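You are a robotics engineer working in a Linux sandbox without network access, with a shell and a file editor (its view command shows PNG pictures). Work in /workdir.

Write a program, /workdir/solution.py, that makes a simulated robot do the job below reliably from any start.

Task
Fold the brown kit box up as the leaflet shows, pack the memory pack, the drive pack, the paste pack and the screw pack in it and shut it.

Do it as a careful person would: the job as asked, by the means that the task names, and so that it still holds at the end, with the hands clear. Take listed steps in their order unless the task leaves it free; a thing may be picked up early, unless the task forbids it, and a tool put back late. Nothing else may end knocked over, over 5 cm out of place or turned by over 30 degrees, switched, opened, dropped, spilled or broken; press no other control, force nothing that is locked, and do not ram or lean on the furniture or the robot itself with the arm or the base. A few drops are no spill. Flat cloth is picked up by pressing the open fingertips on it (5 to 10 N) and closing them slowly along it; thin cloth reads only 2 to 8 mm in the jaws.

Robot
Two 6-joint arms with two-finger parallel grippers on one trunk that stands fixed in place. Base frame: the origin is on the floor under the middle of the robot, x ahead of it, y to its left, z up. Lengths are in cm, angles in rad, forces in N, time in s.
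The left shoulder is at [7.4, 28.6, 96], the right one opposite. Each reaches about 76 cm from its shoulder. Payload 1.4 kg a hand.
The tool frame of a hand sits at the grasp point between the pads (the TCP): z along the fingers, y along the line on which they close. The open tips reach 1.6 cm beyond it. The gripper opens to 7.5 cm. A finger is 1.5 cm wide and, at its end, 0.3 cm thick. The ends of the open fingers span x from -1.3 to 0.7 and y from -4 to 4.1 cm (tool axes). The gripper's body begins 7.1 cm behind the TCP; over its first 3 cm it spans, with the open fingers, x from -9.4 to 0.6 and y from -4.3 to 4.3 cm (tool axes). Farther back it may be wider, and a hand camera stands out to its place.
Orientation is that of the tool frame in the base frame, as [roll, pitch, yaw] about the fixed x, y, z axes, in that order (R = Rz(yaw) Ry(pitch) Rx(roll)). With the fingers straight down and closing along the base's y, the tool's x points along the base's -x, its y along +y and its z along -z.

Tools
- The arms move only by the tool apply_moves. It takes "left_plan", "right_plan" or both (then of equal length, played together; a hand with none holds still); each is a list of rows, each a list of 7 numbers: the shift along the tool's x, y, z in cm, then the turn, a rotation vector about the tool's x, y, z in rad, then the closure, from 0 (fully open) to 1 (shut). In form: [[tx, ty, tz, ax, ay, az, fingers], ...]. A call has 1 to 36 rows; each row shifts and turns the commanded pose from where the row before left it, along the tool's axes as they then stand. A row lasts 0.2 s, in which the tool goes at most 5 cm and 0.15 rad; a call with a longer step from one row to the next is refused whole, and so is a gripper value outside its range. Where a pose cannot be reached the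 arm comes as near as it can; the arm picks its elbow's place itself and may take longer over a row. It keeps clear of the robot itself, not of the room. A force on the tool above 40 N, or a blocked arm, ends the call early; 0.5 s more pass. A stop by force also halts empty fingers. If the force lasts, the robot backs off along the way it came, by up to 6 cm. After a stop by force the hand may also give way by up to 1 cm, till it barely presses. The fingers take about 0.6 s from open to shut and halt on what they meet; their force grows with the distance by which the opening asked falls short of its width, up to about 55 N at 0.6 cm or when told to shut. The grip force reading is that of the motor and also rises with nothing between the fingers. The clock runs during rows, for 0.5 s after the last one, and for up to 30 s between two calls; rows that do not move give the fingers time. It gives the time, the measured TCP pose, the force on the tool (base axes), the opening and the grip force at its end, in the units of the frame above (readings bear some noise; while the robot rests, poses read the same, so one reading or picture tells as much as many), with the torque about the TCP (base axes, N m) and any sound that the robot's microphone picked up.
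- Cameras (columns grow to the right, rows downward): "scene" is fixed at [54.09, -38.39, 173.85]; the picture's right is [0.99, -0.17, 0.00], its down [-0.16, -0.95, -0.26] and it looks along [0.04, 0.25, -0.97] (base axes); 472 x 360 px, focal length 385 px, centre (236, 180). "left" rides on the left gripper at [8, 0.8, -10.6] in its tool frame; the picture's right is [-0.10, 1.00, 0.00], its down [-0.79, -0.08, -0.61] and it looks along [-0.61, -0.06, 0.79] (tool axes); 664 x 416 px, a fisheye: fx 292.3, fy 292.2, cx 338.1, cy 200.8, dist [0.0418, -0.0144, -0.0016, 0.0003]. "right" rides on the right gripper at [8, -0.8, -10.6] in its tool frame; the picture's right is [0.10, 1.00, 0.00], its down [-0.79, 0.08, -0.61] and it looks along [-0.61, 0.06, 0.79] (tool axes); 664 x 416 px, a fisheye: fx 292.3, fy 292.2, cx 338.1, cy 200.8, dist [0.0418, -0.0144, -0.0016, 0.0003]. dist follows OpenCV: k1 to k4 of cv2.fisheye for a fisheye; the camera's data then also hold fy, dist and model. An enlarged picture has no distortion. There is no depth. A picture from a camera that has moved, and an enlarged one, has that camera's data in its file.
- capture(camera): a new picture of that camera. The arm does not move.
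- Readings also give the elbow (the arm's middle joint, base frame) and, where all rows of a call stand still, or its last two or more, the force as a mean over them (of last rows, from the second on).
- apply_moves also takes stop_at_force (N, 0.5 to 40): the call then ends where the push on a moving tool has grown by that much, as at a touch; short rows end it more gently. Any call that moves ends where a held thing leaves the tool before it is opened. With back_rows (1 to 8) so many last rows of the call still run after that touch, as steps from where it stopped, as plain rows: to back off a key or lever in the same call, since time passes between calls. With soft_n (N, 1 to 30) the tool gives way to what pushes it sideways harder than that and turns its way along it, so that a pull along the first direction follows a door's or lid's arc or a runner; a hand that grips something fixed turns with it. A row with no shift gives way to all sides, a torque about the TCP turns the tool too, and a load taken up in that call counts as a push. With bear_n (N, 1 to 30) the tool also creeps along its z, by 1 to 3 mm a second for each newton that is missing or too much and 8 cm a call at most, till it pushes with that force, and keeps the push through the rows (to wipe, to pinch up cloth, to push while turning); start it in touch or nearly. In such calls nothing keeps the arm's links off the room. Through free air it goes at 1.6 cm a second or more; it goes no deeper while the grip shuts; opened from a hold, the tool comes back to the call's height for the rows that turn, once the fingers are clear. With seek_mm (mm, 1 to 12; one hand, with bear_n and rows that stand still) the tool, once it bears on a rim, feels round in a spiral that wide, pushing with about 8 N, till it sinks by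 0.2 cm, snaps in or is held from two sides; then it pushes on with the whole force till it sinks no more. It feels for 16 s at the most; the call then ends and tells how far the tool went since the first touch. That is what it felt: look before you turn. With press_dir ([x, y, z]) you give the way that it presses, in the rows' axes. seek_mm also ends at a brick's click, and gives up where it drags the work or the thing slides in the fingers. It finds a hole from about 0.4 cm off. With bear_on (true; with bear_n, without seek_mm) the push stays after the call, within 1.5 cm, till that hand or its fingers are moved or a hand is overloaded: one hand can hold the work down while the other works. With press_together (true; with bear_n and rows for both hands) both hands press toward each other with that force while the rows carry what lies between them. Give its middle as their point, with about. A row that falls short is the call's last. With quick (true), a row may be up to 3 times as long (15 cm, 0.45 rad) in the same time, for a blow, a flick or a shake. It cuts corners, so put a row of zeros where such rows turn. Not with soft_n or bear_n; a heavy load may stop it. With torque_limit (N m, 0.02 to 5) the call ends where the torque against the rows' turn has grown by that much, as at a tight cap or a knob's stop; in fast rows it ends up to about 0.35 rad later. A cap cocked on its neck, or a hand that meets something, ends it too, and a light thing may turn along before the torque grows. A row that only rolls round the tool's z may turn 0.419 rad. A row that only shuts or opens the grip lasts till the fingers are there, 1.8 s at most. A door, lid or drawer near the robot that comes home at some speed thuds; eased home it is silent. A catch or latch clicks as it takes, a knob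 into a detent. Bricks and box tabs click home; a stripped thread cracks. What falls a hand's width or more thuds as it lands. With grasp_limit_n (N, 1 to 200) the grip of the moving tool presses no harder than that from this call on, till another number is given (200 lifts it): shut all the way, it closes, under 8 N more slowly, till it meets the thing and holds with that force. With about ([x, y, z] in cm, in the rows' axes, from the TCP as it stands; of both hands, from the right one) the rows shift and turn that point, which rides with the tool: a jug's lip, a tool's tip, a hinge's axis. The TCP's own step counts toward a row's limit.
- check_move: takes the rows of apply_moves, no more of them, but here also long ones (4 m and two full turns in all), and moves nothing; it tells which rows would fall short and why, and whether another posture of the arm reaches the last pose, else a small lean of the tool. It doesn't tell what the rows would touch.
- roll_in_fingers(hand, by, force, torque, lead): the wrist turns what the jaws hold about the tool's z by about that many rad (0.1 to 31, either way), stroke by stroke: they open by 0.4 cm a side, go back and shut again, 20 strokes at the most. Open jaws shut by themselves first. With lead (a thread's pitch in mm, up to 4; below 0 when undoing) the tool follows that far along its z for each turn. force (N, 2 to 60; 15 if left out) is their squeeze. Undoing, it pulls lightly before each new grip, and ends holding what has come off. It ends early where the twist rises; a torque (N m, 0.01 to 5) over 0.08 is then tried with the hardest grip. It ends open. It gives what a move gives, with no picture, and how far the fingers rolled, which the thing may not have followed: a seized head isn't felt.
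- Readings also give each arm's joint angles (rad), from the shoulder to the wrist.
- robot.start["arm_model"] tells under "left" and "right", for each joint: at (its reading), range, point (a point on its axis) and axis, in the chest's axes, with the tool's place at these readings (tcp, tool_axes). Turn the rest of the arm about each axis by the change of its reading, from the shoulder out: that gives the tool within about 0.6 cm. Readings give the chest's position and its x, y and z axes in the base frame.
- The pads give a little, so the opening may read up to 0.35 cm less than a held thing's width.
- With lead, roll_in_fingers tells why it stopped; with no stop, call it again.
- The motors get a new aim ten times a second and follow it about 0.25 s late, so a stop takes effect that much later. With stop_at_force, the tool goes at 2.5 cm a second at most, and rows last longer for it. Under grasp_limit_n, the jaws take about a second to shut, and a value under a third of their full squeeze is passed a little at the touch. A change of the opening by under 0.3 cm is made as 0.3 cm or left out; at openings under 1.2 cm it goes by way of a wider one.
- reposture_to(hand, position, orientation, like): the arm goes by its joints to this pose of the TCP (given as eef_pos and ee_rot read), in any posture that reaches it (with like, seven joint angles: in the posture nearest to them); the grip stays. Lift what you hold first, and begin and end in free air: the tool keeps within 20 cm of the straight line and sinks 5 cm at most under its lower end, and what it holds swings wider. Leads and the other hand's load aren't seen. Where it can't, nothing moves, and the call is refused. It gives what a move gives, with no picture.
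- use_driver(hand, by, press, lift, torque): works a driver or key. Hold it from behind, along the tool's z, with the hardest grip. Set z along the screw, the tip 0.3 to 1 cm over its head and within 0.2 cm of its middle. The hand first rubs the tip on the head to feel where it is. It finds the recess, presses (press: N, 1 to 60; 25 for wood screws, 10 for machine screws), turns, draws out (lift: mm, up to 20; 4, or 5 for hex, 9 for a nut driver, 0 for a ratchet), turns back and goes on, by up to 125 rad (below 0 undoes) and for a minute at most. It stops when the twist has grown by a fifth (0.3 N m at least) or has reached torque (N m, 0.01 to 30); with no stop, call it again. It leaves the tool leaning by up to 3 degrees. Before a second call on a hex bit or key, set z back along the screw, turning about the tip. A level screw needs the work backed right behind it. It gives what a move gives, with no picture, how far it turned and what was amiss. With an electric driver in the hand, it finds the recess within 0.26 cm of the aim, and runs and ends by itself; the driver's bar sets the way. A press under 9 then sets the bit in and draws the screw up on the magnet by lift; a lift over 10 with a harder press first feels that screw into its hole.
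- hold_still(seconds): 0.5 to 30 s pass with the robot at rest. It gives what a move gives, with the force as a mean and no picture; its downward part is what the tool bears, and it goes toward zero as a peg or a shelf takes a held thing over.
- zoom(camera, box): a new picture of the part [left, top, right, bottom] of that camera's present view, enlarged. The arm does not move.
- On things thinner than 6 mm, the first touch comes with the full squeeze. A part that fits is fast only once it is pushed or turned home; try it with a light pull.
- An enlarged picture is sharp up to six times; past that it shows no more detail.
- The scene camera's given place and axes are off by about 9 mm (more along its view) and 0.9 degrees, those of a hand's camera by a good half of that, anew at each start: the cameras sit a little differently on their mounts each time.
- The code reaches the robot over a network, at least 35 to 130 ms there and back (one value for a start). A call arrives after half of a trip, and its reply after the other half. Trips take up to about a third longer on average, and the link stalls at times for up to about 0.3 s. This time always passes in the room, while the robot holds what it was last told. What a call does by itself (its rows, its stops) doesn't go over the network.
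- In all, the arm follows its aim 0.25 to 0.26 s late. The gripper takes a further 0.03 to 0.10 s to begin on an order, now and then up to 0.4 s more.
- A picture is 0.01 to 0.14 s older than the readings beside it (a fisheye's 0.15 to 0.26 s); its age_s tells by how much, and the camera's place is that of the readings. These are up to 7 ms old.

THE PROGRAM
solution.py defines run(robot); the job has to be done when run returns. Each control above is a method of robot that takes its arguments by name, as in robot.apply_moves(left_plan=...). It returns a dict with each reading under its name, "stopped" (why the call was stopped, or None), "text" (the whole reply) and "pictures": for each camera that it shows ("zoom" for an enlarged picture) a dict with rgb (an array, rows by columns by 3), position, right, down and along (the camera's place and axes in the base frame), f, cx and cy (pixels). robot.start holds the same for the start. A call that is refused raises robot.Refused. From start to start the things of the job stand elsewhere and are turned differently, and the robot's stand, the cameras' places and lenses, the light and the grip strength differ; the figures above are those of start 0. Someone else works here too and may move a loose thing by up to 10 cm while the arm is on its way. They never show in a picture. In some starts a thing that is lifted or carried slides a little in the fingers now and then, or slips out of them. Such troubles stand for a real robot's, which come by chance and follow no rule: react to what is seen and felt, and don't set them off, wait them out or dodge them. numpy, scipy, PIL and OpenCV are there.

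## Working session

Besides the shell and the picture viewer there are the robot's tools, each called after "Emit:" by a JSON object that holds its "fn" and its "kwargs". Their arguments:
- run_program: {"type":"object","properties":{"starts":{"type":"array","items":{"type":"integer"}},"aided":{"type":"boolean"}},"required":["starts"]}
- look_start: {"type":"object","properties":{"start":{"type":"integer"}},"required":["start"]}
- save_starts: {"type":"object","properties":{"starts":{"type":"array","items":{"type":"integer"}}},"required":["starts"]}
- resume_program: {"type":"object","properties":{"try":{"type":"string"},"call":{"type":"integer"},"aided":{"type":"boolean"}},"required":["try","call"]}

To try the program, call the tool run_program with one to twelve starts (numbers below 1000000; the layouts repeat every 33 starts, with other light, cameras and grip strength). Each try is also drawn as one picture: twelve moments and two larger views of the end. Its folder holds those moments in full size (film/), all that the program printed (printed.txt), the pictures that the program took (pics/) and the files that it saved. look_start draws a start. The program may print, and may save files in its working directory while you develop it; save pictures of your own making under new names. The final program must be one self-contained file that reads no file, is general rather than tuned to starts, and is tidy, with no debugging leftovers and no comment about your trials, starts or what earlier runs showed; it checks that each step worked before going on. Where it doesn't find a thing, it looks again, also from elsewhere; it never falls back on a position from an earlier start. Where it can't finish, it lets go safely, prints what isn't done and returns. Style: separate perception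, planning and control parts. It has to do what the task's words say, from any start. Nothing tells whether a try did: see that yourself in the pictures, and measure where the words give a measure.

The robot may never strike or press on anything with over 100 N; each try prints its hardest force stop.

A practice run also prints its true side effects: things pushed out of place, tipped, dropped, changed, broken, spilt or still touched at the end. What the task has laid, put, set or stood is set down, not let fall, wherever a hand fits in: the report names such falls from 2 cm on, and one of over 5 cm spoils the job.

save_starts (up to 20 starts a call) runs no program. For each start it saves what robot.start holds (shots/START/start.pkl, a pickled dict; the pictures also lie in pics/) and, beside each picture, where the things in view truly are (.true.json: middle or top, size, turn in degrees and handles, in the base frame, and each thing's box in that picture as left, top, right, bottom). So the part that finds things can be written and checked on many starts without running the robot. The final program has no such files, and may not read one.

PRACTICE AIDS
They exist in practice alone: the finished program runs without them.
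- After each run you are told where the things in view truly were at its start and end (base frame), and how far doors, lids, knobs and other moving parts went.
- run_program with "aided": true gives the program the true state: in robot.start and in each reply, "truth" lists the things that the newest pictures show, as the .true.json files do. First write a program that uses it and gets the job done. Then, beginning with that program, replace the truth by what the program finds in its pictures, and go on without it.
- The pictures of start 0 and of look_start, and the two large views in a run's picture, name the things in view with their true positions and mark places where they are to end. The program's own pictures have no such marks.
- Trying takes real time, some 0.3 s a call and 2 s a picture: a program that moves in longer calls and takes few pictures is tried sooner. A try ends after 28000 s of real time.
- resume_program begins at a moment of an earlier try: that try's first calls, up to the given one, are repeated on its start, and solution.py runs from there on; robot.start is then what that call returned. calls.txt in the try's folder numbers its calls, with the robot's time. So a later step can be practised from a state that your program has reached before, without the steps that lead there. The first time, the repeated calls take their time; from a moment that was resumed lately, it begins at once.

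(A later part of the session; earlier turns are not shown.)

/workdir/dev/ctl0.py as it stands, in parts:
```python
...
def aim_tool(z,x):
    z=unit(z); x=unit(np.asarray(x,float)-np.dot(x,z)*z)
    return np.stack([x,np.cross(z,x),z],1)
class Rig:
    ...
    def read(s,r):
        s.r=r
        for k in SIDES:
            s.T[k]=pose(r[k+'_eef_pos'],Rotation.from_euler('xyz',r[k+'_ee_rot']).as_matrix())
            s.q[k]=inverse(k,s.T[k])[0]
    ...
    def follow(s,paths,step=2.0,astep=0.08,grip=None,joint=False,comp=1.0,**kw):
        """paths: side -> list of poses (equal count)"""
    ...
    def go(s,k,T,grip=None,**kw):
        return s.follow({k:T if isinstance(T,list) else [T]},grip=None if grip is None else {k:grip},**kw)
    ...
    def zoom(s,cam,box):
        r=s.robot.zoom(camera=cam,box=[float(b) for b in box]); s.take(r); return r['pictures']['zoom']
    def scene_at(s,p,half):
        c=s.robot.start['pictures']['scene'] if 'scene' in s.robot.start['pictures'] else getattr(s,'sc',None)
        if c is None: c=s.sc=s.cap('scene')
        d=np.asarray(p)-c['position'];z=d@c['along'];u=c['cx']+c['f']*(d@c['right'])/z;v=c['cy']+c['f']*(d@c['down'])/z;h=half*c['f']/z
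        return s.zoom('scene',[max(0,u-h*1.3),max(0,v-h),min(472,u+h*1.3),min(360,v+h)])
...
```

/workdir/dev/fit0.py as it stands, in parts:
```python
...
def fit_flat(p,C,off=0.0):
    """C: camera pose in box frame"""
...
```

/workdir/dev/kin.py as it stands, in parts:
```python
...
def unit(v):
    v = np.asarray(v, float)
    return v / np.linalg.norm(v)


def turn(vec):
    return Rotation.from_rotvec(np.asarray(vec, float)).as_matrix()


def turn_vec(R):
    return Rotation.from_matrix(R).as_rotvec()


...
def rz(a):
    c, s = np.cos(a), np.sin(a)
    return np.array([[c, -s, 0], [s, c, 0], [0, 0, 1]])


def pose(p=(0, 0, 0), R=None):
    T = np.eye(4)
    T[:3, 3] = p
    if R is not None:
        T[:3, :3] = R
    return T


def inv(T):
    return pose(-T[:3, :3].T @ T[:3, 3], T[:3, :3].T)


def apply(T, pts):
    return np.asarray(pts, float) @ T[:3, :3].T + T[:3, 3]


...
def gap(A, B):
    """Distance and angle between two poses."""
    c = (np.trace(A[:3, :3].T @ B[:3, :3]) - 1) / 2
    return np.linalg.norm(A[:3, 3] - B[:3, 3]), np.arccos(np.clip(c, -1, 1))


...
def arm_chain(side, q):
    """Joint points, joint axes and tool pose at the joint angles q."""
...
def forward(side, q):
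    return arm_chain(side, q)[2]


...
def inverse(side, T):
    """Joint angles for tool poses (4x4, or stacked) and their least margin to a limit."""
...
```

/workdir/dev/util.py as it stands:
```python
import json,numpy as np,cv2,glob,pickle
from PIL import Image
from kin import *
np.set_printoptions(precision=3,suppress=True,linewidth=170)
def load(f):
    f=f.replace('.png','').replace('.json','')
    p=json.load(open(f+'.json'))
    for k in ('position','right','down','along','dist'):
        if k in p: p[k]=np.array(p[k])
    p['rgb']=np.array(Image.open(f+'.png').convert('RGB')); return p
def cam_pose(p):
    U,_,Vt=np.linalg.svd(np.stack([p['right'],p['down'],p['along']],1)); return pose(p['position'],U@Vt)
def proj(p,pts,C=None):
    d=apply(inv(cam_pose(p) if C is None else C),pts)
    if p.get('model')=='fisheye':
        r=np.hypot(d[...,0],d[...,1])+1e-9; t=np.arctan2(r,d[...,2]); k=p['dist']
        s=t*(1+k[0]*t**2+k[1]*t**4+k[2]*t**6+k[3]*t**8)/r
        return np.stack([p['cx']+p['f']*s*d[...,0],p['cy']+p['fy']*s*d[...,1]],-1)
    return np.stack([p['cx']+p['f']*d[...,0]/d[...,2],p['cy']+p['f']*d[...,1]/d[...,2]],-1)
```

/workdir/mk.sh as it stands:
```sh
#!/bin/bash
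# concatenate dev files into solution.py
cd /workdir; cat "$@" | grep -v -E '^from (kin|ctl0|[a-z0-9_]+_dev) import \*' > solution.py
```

```bash
cd /workdir; cat > dev/errfit.py <<'E'
from util import *
from scipy.optimize import least_squares
def grav(side,q):
    P,A,T=arm_chain(side,q)
    ms=[(1,1.4,(P[1]+P[2])/2),(2,1.0,(P[2]+P[3])/2),(3,0.47,(P[3]+P[4])/2),(4,0.4,P[4]+T[:3,2]*2),(5,0.7,P[4]+T[:3,2]*8+T[:3,0]*.3)]
    return np.array([sum(A[j]@np.cross(c-P[j],[0,0,-9.81*m])/100 for l,m,c in ms if l>=j) for j in range(6)])
for run in ('007_start0','007_start9','007_start20'):
  D=pickle.load(open(f'tmp/{run}.pkl','rb'))
  for side in ('left','right'):
    L=[l for l in D if l['side']==side and l['n']>60 and l['rms']<.5]
    Q=np.array([inverse(side,np.array(l['T']))[0] for l in L]); G=np.array([grav(side,q) for q in Q])
    lead=np.array([inverse(side,np.array(l['aim']))[0] for l in L])-Q
    M=L[0]['M']
    def res(x,mode,raw=False):
        r=[]
        for l,q,g,ld in zip(L,Q,G,lead):
            dq=x[:6]+(mode>0)*x[12:18]*g+(mode>1)*x[18:24]*np.tanh(g/.1)+(mode>2)*x[24:30]*np.sign(ld)
            C=pose(x[30:33])@forward(side,q+dq)@l['M']@pose(x[6:9],turn(x[9:12]))
            E=inv(l['C'])@C; e=np.r_[E[:3,3],turn_vec(E[:3,:3])]
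            tip=apply(inv(l['M']),[0,0,1.6])
            r.append(np.r_[l['C'][:3,:3]@(apply(E,tip)-tip),e[3:]*20])
        if raw: return np.array(r)
        return np.r_[np.ravel(r)/.1,x[:6]/.04,x[6:9]/.4,x[9:12]/.008,x[12:18]/.02,x[18:30]/.01,x[30:]/[.05,.05,.05]]
    for mode in (0,1,2,3):
        x=least_squares(res,np.zeros(33),args=(mode,),loss='soft_l1',f_scale=2).x
        print(run,side,len(L),mode,'rms',res(x,mode,True).std(0))
    print('   off',x[:6],'cam',x[6:12]);print('   comp',x[12:18],'gsign',x[18:24],'lead',x[24:30],x[30:])
print(G.min(0),G.max(0))
E
python3 dev/errfit.py
```

```text
007_start0 left 26 0 rms [0.141 0.129 0.102 0.09  0.083 0.073]
007_start0 left 26 1 rms [0.096 0.143 0.103 0.072 0.07  0.072]
007_start0 left 26 2 rms [0.097 0.135 0.104 0.067 0.07  0.073]
007_start0 left 26 3 rms [0.09  0.111 0.103 0.07  0.069 0.057]
   off [-0.     0.007 -0.01   0.054 -0.003 -0.021] cam [-0.201 -0.079  0.087 -0.001 -0.001  0.002]
   comp [ 0.    -0.     0.004  0.006 -0.005  0.001] gsign [ 0.     0.    -0.001  0.     0.004  0.002] lead [-0.002 -0.001 -0.001 -0.002  0.    -0.002] [ 1.434  0.164 -0.01 ]
007_start0 right 26 0 rms [0.133 0.129 0.118 0.064 0.104 0.078]
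007_start0 right 26 1 rms [0.128 0.132 0.101 0.057 0.092 0.073]
007_start0 right 26 2 rms [0.132 0.129 0.102 0.053 0.084 0.07 ]
007_start0 right 26 3 rms [0.098 0.105 0.095 0.05  0.074 0.049]
   off [-0.012 -0.013  0.017  0.005 -0.01   0.021] cam [-0.47   0.176 -0.261  0.002  0.001  0.004]
   comp [-0.     0.001 -0.002  0.005  0.01  -0.002] gsign [-0.    -0.001  0.001  0.004 -0.    -0.004] lead [-0.004 -0.001  0.    -0.    -0.001  0.   ] [-0.018  0.075 -0.015]
007_start9 left 26 0 rms [0.121 0.139 0.063 0.068 0.108 0.077]
007_start9 left 26 1 rms [0.098 0.122 0.058 0.062 0.071 0.074]
007_start9 left 26 2 rms [0.089 0.119 0.058 0.063 0.077 0.074]
007_start9 left 26 3 rms [0.076 0.07  0.051 0.06  0.073 0.049]
   off [ 0.004 -0.014  0.002 -0.014  0.022 -0.01 ] cam [ 0.147  0.343  0.178 -0.01  -0.001 -0.001]
   comp [-0.     0.001  0.002  0.005  0.003 -0.001] gsign [-0.    -0.001  0.     0.002 -0.001 -0.002] lead [-0.003 -0.001  0.    -0.    -0.001 -0.   ] [-0.02  -0.131  0.004]
007_start9 right 26 0 rms [0.099 0.138 0.058 0.078 0.053 0.054]
007_start9 right 26 1 rms [0.099 0.134 0.054 0.067 0.055 0.044]
007_start9 right 26 2 rms [0.096 0.131 0.054 0.066 0.056 0.045]
007_start9 right 26 3 rms [0.042 0.072 0.044 0.063 0.049 0.035]
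   off [-0.001 -0.003 -0.01   0.024  0.023  0.052] cam [-0.111 -0.144 -0.661  0.002 -0.009 -0.003]
   comp [-0.     0.001  0.003  0.005 -0.001 -0.001] gsign [ 0.    -0.    -0.001  0.007  0.004 -0.003] lead [-0.003 -0.001 -0.    -0.001 -0.001 -0.   ] [ 0.704 -0.072  0.002]
007_start20 left 26 0 rms [0.121 0.132 0.072 0.068 0.084 0.085]
007_start20 left 26 1 rms [0.086 0.133 0.049 0.052 0.075 0.067]
007_start20 left 26 2 rms [0.084 0.128 0.049 0.054 0.077 0.068]
007_start20 left 26 3 rms [0.078 0.114 0.051 0.051 0.074 0.064]
   off [ 0.014  0.016 -0.019  0.064  0.047  0.054] cam [-0.07   0.036  0.078  0.     0.002 -0.   ]
   comp [ 0.    -0.001  0.003  0.003  0.003  0.   ] gsign [-0.     0.001 -0.001  0.003  0.     0.   ] lead [-0.003 -0.001  0.001 -0.    -0.001 -0.001] [ 1.476 -0.278  0.002]
007_start20 right 26 0 rms [0.156 0.138 0.093 0.068 0.057 0.067]
007_start20 right 26 1 rms [0.147 0.146 0.075 0.06  0.054 0.056]
007_start20 right 26 2 rms [0.14  0.145 0.077 0.064 0.055 0.057]
007_start20 right 26 3 rms [0.07  0.08  0.064 0.043 0.051 0.037]
   off [ 0.004  0.015 -0.02   0.035  0.049  0.015] cam [-0.853  0.074  0.959  0.001 -0.002  0.003]
   comp [ 0.     0.     0.001  0.006 -0.003 -0.001] gsign [-0.     0.001 -0.001  0.003  0.    -0.004] lead [-0.004 -0.001 -0.    -0.    -0.002 -0.   ] [0.119 0.069 0.011]
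[ 0.     6.198  4.283 -0.141 -0.334 -0.016] [ 0.    12.801  5.897  1.265  0.418  0.017]
```

```bash
cd /workdir; sed -i 's|x\[30:\]/\[.05,.05,.05\]|x[30:]/[1,1,1]|; s/for mode in (0,1,2,3)/for mode in (0,1,3)/' dev/errfit.py; python3 dev/errfit.py
```

```text
007_start0 left 26 0 rms [0.121 0.119 0.099 0.084 0.088 0.075]
007_start0 left 26 1 rms [0.085 0.12  0.093 0.072 0.073 0.072]
007_start0 left 26 3 rms [0.074 0.093 0.091 0.065 0.069 0.059]
   off [ 0.007 -0.014  0.003  0.063 -0.003 -0.014] cam [-0.209 -0.021  0.047 -0.002 -0.     0.002]
   comp [ 0.     0.001  0.001  0.005 -0.006  0.001] gsign [ 0.    -0.001  0.     0.002  0.004  0.002] lead [-0.002 -0.001 -0.001 -0.002  0.    -0.001] [ 1.77   0.314 -0.45 ]
007_start0 right 26 0 rms [0.115 0.134 0.124 0.061 0.109 0.073]
007_start0 right 26 1 rms [0.094 0.138 0.096 0.054 0.104 0.064]
007_start0 right 26 3 rms [0.078 0.106 0.093 0.046 0.082 0.042]
   off [-0.016 -0.028  0.027  0.008 -0.011  0.018] cam [-0.468  0.191 -0.304  0.001  0.001  0.004]
   comp [-0.     0.002 -0.003  0.005  0.008 -0.001] gsign [ 0.    -0.002  0.002  0.004  0.    -0.002] lead [-0.003 -0.001  0.    -0.    -0.001  0.   ] [-0.023  0.309 -0.289]
007_start9 left 26 0 rms [0.12  0.127 0.067 0.066 0.105 0.074]
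007_start9 left 26 1 rms [0.093 0.117 0.057 0.057 0.069 0.071]
007_start9 left 26 3 rms [0.074 0.066 0.05  0.056 0.064 0.043]
   off [-0.001 -0.013  0.004 -0.017  0.022 -0.015] cam [ 0.143  0.353  0.175 -0.01  -0.002 -0.001]
   comp [-0.     0.001  0.002  0.005  0.002 -0.001] gsign [-0.    -0.001  0.     0.003 -0.    -0.002] lead [-0.003 -0.001  0.    -0.    -0.001 -0.   ] [-0.102 -0.352  0.071]
007_start9 right 26 0 rms [0.105 0.123 0.056 0.046 0.039 0.056]
007_start9 right 26 1 rms [0.101 0.118 0.049 0.039 0.038 0.043]
007_start9 right 26 3 rms [0.035 0.053 0.041 0.03  0.024 0.025]
   off [ 0.008 -0.01   0.002  0.027  0.026  0.059] cam [-0.105 -0.124 -0.691  0.002 -0.009 -0.003]
   comp [ 0.     0.001  0.002  0.004 -0.    -0.   ] gsign [-0.    -0.001  0.     0.003  0.003 -0.001] lead [-0.003 -0.001 -0.    -0.    -0.001 -0.   ] [ 1.119 -0.248 -0.083]
007_start20 left 26 0 rms [0.11  0.103 0.048 0.066 0.081 0.085]
007_start20 left 26 1 rms [0.082 0.099 0.042 0.042 0.067 0.067]
007_start20 left 26 3 rms [0.075 0.073 0.039 0.037 0.063 0.056]
   off [ 0.012 -0.016  0.011  0.057  0.047  0.052] cam [-0.085  0.136 -0.007  0.     0.003  0.   ]
   comp [-0.     0.001  0.002  0.003  0.002  0.001] gsign [ 0.    -0.001  0.001  0.002  0.001  0.002] lead [-0.002 -0.001 -0.    -0.    -0.    -0.001] [ 1.901 -0.583 -0.278]
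007_start20 right 26 0 rms [0.123 0.136 0.093 0.068 0.056 0.07 ]
007_start20 right 26 1 rms [0.108 0.139 0.075 0.058 0.052 0.065]
007_start20 right 26 3 rms [0.043 0.068 0.065 0.041 0.04  0.04 ]
   off [ 0.006 -0.012 -0.     0.037  0.049  0.017] cam [-0.869  0.092  0.903  0.    -0.002  0.003]
   comp [-0.     0.001  0.     0.005 -0.002 -0.001] gsign [ 0.    -0.001 -0.     0.002  0.001 -0.002] lead [-0.004 -0.001 -0.    -0.    -0.001  0.   ] [ 0.434  0.325 -0.315]
[ 0.     6.198  4.283 -0.141 -0.334 -0.016] [ 0.    12.801  5.897  1.265  0.418  0.017]
```

```bash
cd /workdir; cat > dev/e3.py <<'E'
def run(robot):
    g=Rig(robot)
    down=aim_tool([0,0,-1],[-1,0,0])
    g.follow({'left':[pose([25,50,95],down)],'right':[pose([35,-30,96],down)]},joint=True)
    log=[]
    for gr,rolls in ((0,np.arange(-110,111,20)),(1,np.arange(100,-101,-25))):
      for a in rolls:
        z=unit([0.75,0.62,0.12])
        R=aim_tool(z,[0,0,-1])@rz(np.radians(a))
        T=pose(np.array([52,8,96])+R[:,0]*4.4,R)
        r=g.go('right',T,joint=True,grip=gr); r=robot.hold_still(seconds=.5); g.read(r)
        g.scene_at(apply(T,[-3,0,-11]),17); g.scene_at(apply(T,[-1.5,0,-3]),7.5)
        log.append(dict(T=g.T['right'].tolist(),aim=g.aim['right'].tolist(),w=r['right_grip_width']))
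    json.dump(log,open('log.json','w'))
E
./mk.sh dev/kin.py dev/ctl0.py dev/e3.py
```

```text
(no output)
```

Emit:
{"fn": "run_program", "kwargs": {"starts": [9]}}

```text
start 9: the program ran to its end; ended at 84 s after 86 calls; force stops 0; side effects: none; picture: runs/008_start9/film.png
truly, at the start (base frame, cm): brown kit box middle [45.8, 12.2, 74.1], turned -29.0 degrees; memory pack middle [63.8, -6.5, 75.2], turned -46.0 degrees; brown kit box inside top [45.9, 12.3, 74.3], turned -29.0 degrees; drive pack middle [68.8, -1.6, 75.2], turned -46.0 degrees; paste pack middle [58.7, -11.3, 75.3], turned -46.0 degrees; screw pack middle [53.8, -15.9, 75.3], turned -46.0 degrees; brown kit box left front ear middle [31.5, 10.2, 74.1], turned to -0.0 degrees (shut 90.0, open 0.0); brown kit box left side middle [35.8, 17.8, 74.1], turned to 0.0 degrees (shut 90.0, open 0.0); brown kit box front wall middle [41.7, 4.7, 74.1], turned to -0.0 degrees (shut 90.0, open 0.0); brown kit box wall top middle [40.3, 2.3, 74.1], turned to -0.0 degrees (shut 90.0, open 0.0); brown kit box inner wall middle [39.0, -0.1, 74.1], turned to -0.0 degrees (shut 90.0, open 0.0); brown kit box left back ear middle [39.9, 25.2, 74.1], turned to 0.0 degrees (shut 90.0, open 0.0); brown kit box back wall middle [50.0, 19.7, 74.1], turned to -0.0 degrees (shut 90.0, open 0.0); brown kit box right front ear middle [51.7, -1.1, 74.1], turned to -0.0 degrees (shut 90.0, open 0.0); brown kit box left lid wing middle [45.0, 32.0, 74.1], turned to 0.0 degrees (shut 90.0, open 0.0); brown kit box right side middle [55.9, 6.5, 74.1], turned to 0.0 degrees (shut 90.0, open 0.0)
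truly, at the end (base frame, cm): brown kit box middle [45.8, 12.2, 74.1], turned -29.0 degrees; memory pack middle [63.8, -6.5, 75.2], turned -46.0 degrees; brown kit box inside top [45.9, 12.3, 74.3], turned -29.0 degrees; drive pack middle [68.8, -1.6, 75.2], turned -46.0 degrees; paste pack middle [58.7, -11.3, 75.3], turned -46.0 degrees; screw pack middle [53.8, -15.9, 75.3], turned -46.0 degrees; brown kit box right side middle [55.9, 6.5, 74.1], turned to 0.0 degrees (shut 90.0, open 0.0); brown kit box right front ear middle [51.7, -1.1, 74.1], turned to -0.0 degrees (shut 90.0, open 0.0); brown kit box right back ear middle [60.1, 14.0, 74.1], turned to 0.0 degrees (shut 90.0, open 0.0); brown kit box front wall middle [41.7, 4.7, 74.1], turned to -0.0 degrees (shut 90.0, open 0.0); goods tray middle [61.2, -8.9, 74.6], turned -46.0 degrees; brown kit box wall top middle [40.3, 2.3, 74.1], turned to -0.0 degrees (shut 90.0, open 0.0); brown kit box back wall middle [50.0, 19.7, 74.1], turned to -0.0 degrees (shut 90.0, open 0.0); brown kit box inner wall middle [39.0, -0.1, 74.1], turned to -0.0 degrees (shut 90.0, open 0.0); brown kit box right lid wing middle [63.2, 21.8, 74.1], turned to 0.0 degrees (shut 90.0, open 0.0); brown kit box lid middle [54.0, 26.7, 74.1], turned to -0.0 degrees (shut 90.0, open 0.0)
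truly, parts that move: brown kit box left front ear turns from 90 (shut) to 0 (open) degrees: -0 at the start, -0 to -0 on the way, -0 at the end; brown kit box left side turns from 90 (shut) to 0 (open) degrees: 0 at the start, 0 to 0 on the way, 0 at the end; brown kit box front wall turns from 90 (shut) to 0 (open) degrees: -0 at the start, -0 to -0 on the way, -0 at the end; brown kit box wall top turns from 90 (shut) to 0 (open) degrees: -0 at the start, -0 to -0 on the way, -0 at the end; brown kit box inner wall turns from 90 (shut) to 0 (open) degrees: -0 at the start, -0 to -0 on the way, -0 at the end; brown kit box left back ear turns from 90 (shut) to 0 (open) degrees: 0 at the start, 0 to 0 on the way, 0 at the end; brown kit box back wall turns from 90 (shut) to 0 (open) degrees: -0 at the start, -0 to -0 on the way, -0 at the end; brown kit box right front ear turns from 90 (shut) to 0 (open) degrees: -0 at the start, -0 to -0 on the way, -0 at the end
```

```bash
cd /workdir; cat > dev/hull.py <<'E'
from util import *
from fit0 import fit_flat
import errfit_lib as el
run='runs/008_start9'
L=json.load(open(run+'/log.json')); fs=sorted(glob.glob(run+'/pics/*zoom.png'))
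d=json.load(open('runs/007_start9/log.json')); B=np.array(d['B']); B[2,3]=74
p=load(sorted(glob.glob('runs/007_start9/pics/*zoom.png'))[-1]); C,info=fit_flat(p,inv(B)@cam_pose(p),.5); print(info['n'],info['rms'],gap(B@C,cam_pose(p)))
C=B@C
x=el.calib('007_start9','right')
views=[]
for i,l in enumerate(L):
    q=inverse('right',np.array(l['T']))[0]; ld=inverse('right',np.array(l['aim']))[0]-q
    T=el.true_pose('right',x,q,ld)
    for f in fs[2*i:2*i+2]:
        p=load(f); im=p['rgb'].astype(float); m=(np.abs(im[...,0]-im[...,2])<22+.08*im.mean(-1))
        views.append((p,m,T,l['w']))
pickle.dump((views,C),open('tmp/views.pkl','wb'))
ims=[]
for p,m,T,w in views[1::4]:
    im=p['rgb'].copy(); im[~m]//=2; im[m]=np.minimum(im[m]*1.6,255)
    for pt in ([0,w/2,1.6],[0,-w/2,1.6],[0,w/2,0],[0,-w/2,0],[8,-.8,-10.6]):
        cv2.circle(im,tuple(np.round(proj(p,apply(T,pt),C)).astype(int).tolist()),2,(255,0,0),-1)
    ims.append(im)
ims+=[0*ims[0]]*(12-len(ims))
Image.fromarray(np.vstack([np.hstack(ims[i:i+4]) for i in (0,4,8)])).save('tmp/s.png')
E
cat > dev/errfit_lib.py <<'E'
from util import *
from scipy.optimize import least_squares
def grav(side,q):
    P,A,T=arm_chain(side,q)
    ms=[(1,1.4,(P[1]+P[2])/2),(2,1.0,(P[2]+P[3])/2),(3,0.47,(P[3]+P[4])/2),(4,0.4,P[4]+T[:3,2]*2),(5,0.7,P[4]+T[:3,2]*8+T[:3,0]*.3)]
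    return np.array([sum(A[j]@np.cross(c-P[j],[0,0,-9.81*m])/100 for l,m,c in ms if l>=j) for j in range(6)])
def true_pose(side,x,q,ld,g=None):
    g=grav(side,q) if g is None else g
    return pose(x[30:33])@forward(side,q+x[:6]+x[12:18]*g+x[18:24]*np.tanh(g/.1)+x[24:30]*np.sign(ld))
def calib(run,side):
    D=pickle.load(open(f'tmp/{run}.pkl','rb'))
    L=[l for l in D if l['side']==side and l['n']>60 and l['rms']<.5]
    Q=np.array([inverse(side,np.array(l['T']))[0] for l in L]); G=np.array([grav(side,q) for q in Q])
    lead=np.array([inverse(side,np.array(l['aim']))[0] for l in L])-Q
    def res(x):
        r=[]
        for l,q,g,ld in zip(L,Q,G,lead):
            C=true_pose(side,x,q,ld,g)@l['M']@pose(x[6:9],turn(x[9:12]))
            E=inv(l['C'])@C; e=np.r_[E[:3,3],turn_vec(E[:3,:3])]
            tip=apply(inv(l['M']),[0,0,1.6])
            r.append(np.r_[l['C'][:3,:3]@(apply(E,tip)-tip),e[3:]*20])
        return np.r_[np.ravel(r)/.1,x[:6]/.04,x[6:9]/.4,x[9:12]/.008,(x[12:18]-[0,.001,.0015,.0045,.003,0])/.001,(x[18:24]-[0,0,0,.002,.002,0])/.002,(x[24:30]-[-.003,-.001,0,0,-.001,0])/.002,x[30:]]
    return least_squares(res,np.zeros(33),loss='soft_l1',f_scale=2).x
E
python3 dev/hull.py
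```

```text
345 0.22756500051895467 (np.float64(0.8991180063425565), np.float64(0.020371077529420932))
```

View /workdir/tmp/s.png

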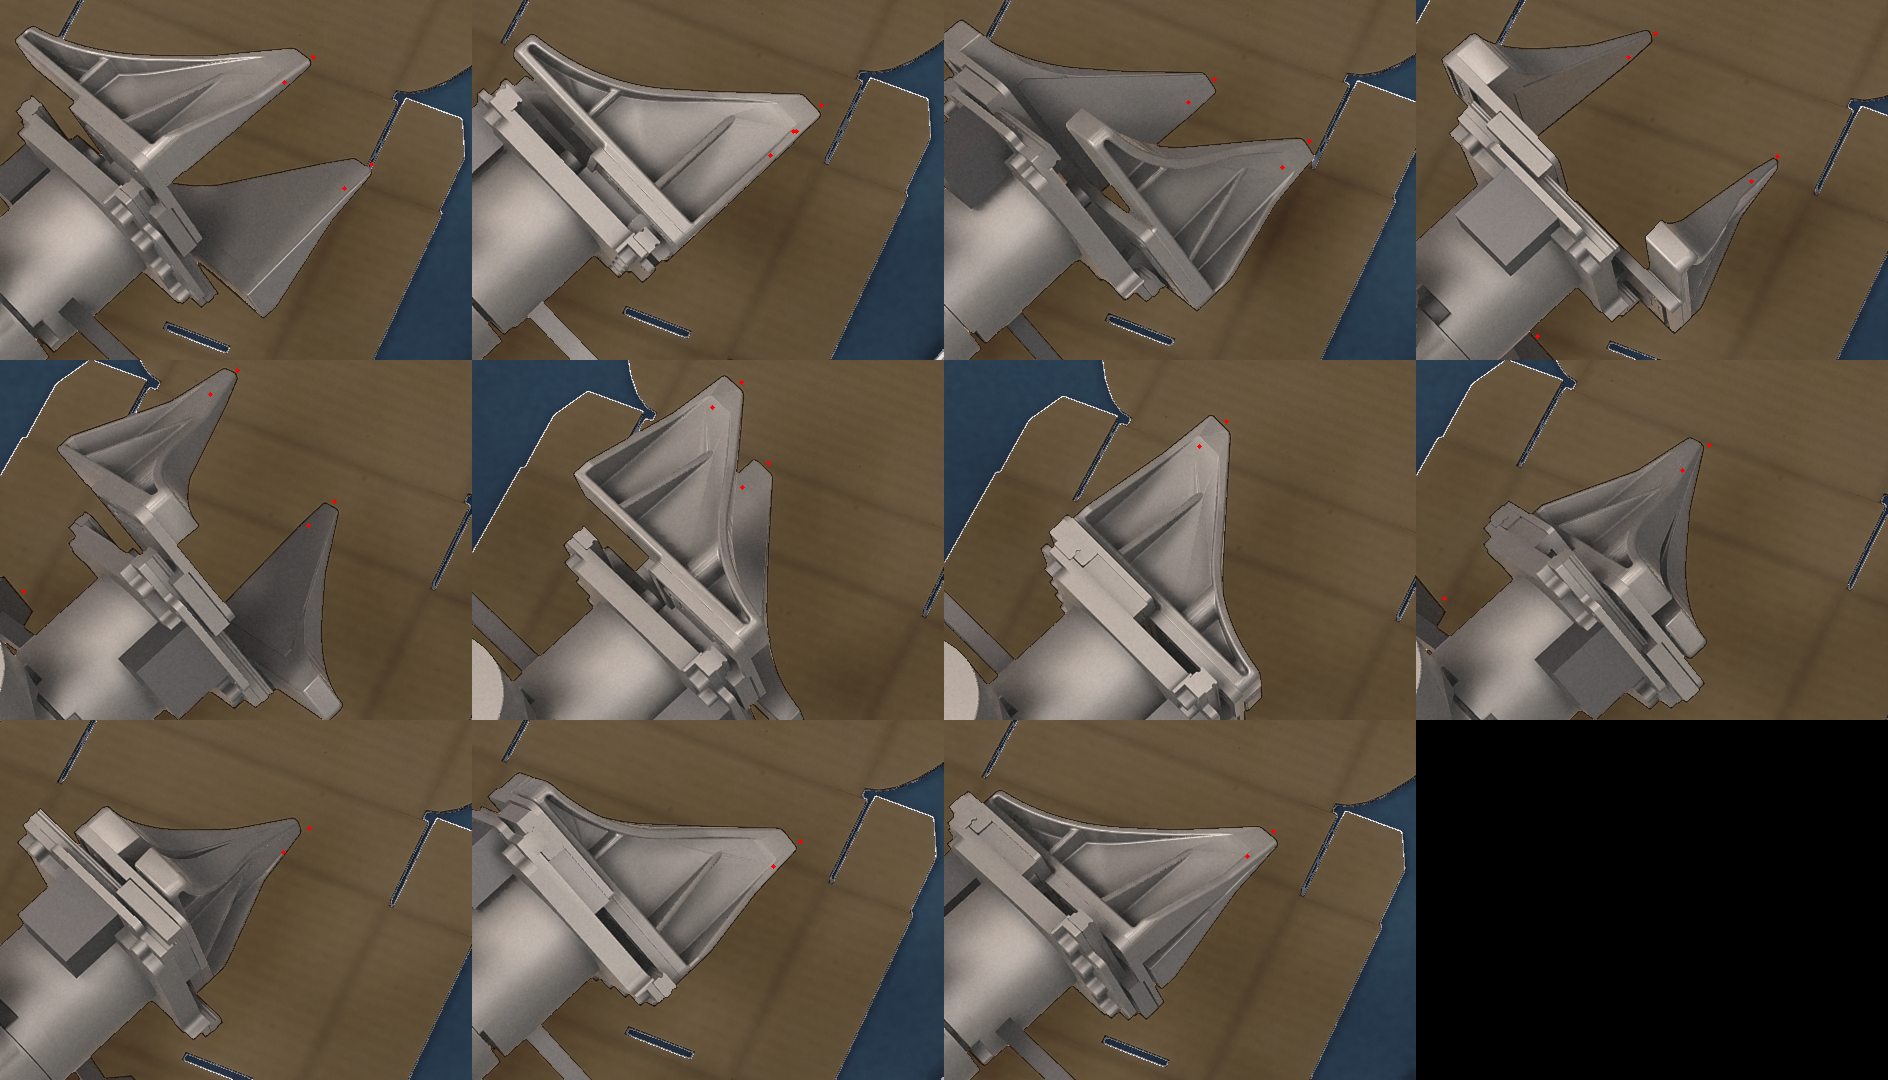

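```bash
cd /workdir; cat > dev/hull2.py <<'E'
from util import *
views,C=pickle.load(open('tmp/views.pkl','rb'))
xs=np.arange(-12,11,.1);ys=np.arange(-8,8,.1)
tiles=[]
for opened in (True,False):
  V=[(p,cv2.morphologyEx(m.astype('u1'),cv2.MORPH_OPEN,np.ones((3,3))),T) for p,m,T,w in views if (w>3)==opened]
  for z in (1.4,1.0,.5,0,-1,-2,-3,-4,-5,-5.5,-6,-6.5,-7.5,-8.5,-10,-11,-13,-15,-17,-19):
    X,Y=np.meshgrid(xs,ys); P=np.stack([X,Y,0*X+z],-1); miss=np.zeros(X.shape)
    for p,m,T in V:
        u=np.floor(proj(p,apply(T,P),C)).astype(int); ins=(u[...,0]>=0)&(u[...,0]<472)&(u[...,1]>=0)&(u[...,1]<360)
        miss+=ins&(m[np.clip(u[...,1],0,359),np.clip(u[...,0],0,471)]==0)
    h=miss<=3
    n,lab,st,_=cv2.connectedComponentsWithStats(h.astype('u1'))
    print(opened,z,[(round(xs[s[0]],1).item(),round(xs[s[0]+s[2]-1],1).item(),round(ys[s[1]],1).item(),round(ys[s[1]+s[3]-1],1).item()) for s in st[1:] if s[4]>3])
    im=np.clip(255-miss*35,0,255).astype('u1'); im=np.dstack([im]*3); im[::20,:,0]//=2; im[:,::20,0]//=2; im[80,120]=(255,0,0)
    cv2.putText(im,str(z),(2,14),0,.5,(0,255,0),1); tiles.append(im)
Image.fromarray(np.vstack([np.hstack(tiles[i:i+8]) for i in range(0,40,8)])).save('tmp/s.png')
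E
python3 dev/hull2.py
```

```text
True 1.4 []
True 1.0 [(-0.7, 0.3, -4.2, -3.7), (-0.7, 0.3, 3.6, 4.2)]
True 0.5 [(-1.2, 0.3, -4.4, -3.6), (-1.2, 0.3, 3.5, 4.3)]
True 0 [(-1.7, 0.4, -4.5, -3.5), (-1.6, 0.4, 3.4, 4.5)]
True -1 [(-2.7, 0.4, -4.8, -3.5), (-2.6, 0.4, 3.3, 4.9)]
True -2 [(-3.6, 0.5, -5.4, -3.4), (-3.5, 0.5, 3.2, 5.4)]
True -3 [(-4.6, 0.8, -6.0, -3.3), (-4.5, 0.6, 3.1, 5.9)]
True -4 [(-5.9, 0.9, -6.7, -3.1), (-5.9, 0.7, 2.9, 6.6)]
True -5 [(-7.7, 0.9, -7.4, -2.9), (-7.8, 0.7, 2.5, 7.5)]
True -5.5 [(-9.3, 0.7, -7.3, -3.0), (-9.3, 0.8, 2.1, 7.6)]
True -6 [(-9.5, 0.9, -7.2, -3.1), (0.2, 0.4, -3.2, -3.1), (0.2, 0.3, -2.5, -2.3), (-9.5, 0.9, 0.3, 7.7), (1.2, 1.3, 3.0, 3.5)]
True -6.5 [(-9.5, 0.9, -6.7, 7.4), (-7.1, -6.9, -5.5, -5.2)]
True -7.5 [(-10.0, 0.8, -5.4, 4.4), (-10.1, -9.7, 3.2, 3.6)]
True -8.5 [(-10.4, 0.1, -4.6, 4.6)]
True -10 [(-7.5, -7.1, -3.4, -3.2), (-9.7, -1.6, -3.1, 2.9)]
True -11 [(-7.6, -1.6, -3.0, 2.8), (8.0, 9.2, -1.9, -0.0)]
True -13 [(-7.4, -1.0, -7.5, 4.1), (7.3, 9.6, -2.7, 0.7), (-3.1, -2.9, 3.0, 3.1)]
True -15 [(-11.0, -1.5, -3.5, 7.6), (-1.2, -1.1, -1.4, -1.0), (-1.6, 0.2, 0.1, 6.0)]
True -17 [(-11.4, 0.3, -3.6, 7.9)]
True -19 [(-10.4, -0.5, -2.9, 6.9)]
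False 1.4 []
False 1.0 [(-0.7, 0.3, -0.0, 0.8)]
False 0.5 [(-1.3, 0.4, -0.2, 1.1)]
False 0 [(-1.8, 0.5, -0.4, 1.3)]
False -1 [(-2.9, 0.5, -0.7, 1.7)]
False -2 [(-3.9, 0.6, -1.2, 2.2)]
False -3 [(-4.9, 0.7, -1.8, 2.8)]
False -4 [(-6.0, 0.9, -2.6, 3.6)]
False -5 [(-8.2, 1.0, -3.5, 4.6)]
False -5.5 [(-9.5, 1.0, -3.9, 4.7)]
False -6 [(-9.9, 1.0, -4.0, 4.8)]
False -6.5 [(-10.0, 1.2, -4.5, 4.7), (-10.2, -10.0, -0.9, -0.4)]
False -7.5 [(-10.4, 0.9, -4.6, 6.3)]
False -8.5 [(-4.8, -4.4, -7.8, -7.6), (-4.5, -4.1, -7.4, -7.1), (-7.1, -4.8, -5.8, -4.3), (-11.1, -0.0, -4.4, 5.4), (-10.3, -10.2, -0.9, -0.6)]
False -10 [(-10.3, -1.6, -3.6, 3.6)]
False -11 [(-8.6, -1.6, -3.0, 3.4), (8.0, 9.4, -1.6, 0.6), (-9.6, -9.1, -0.1, 0.5), (-9.1, -8.7, 0.2, 0.6)]
False -13 [(-7.9, 2.3, -8.0, 6.9), (0.9, 6.0, -8.0, -3.7), (3.3, 4.7, -3.4, -2.7), (4.8, 5.0, -3.3, -3.2), (6.1, 6.2, -3.4, -3.2), (6.5, 6.6, -3.4, -3.1), (6.9, 7.3, -3.3, -2.6), (6.9, 9.6, -3.3, 1.1), (6.2, 6.5, 1.6, 1.8), (1.3, 1.4, 2.5, 2.7), (-2.6, -2.2, 5.0, 5.6)]
False -15 [(-11.7, 1.7, -3.9, 7.9)]
False -17 [(-12.0, 2.0, -3.9, 7.9)]
False -19 [(-11.1, 1.1, -3.1, 7.9)]
```

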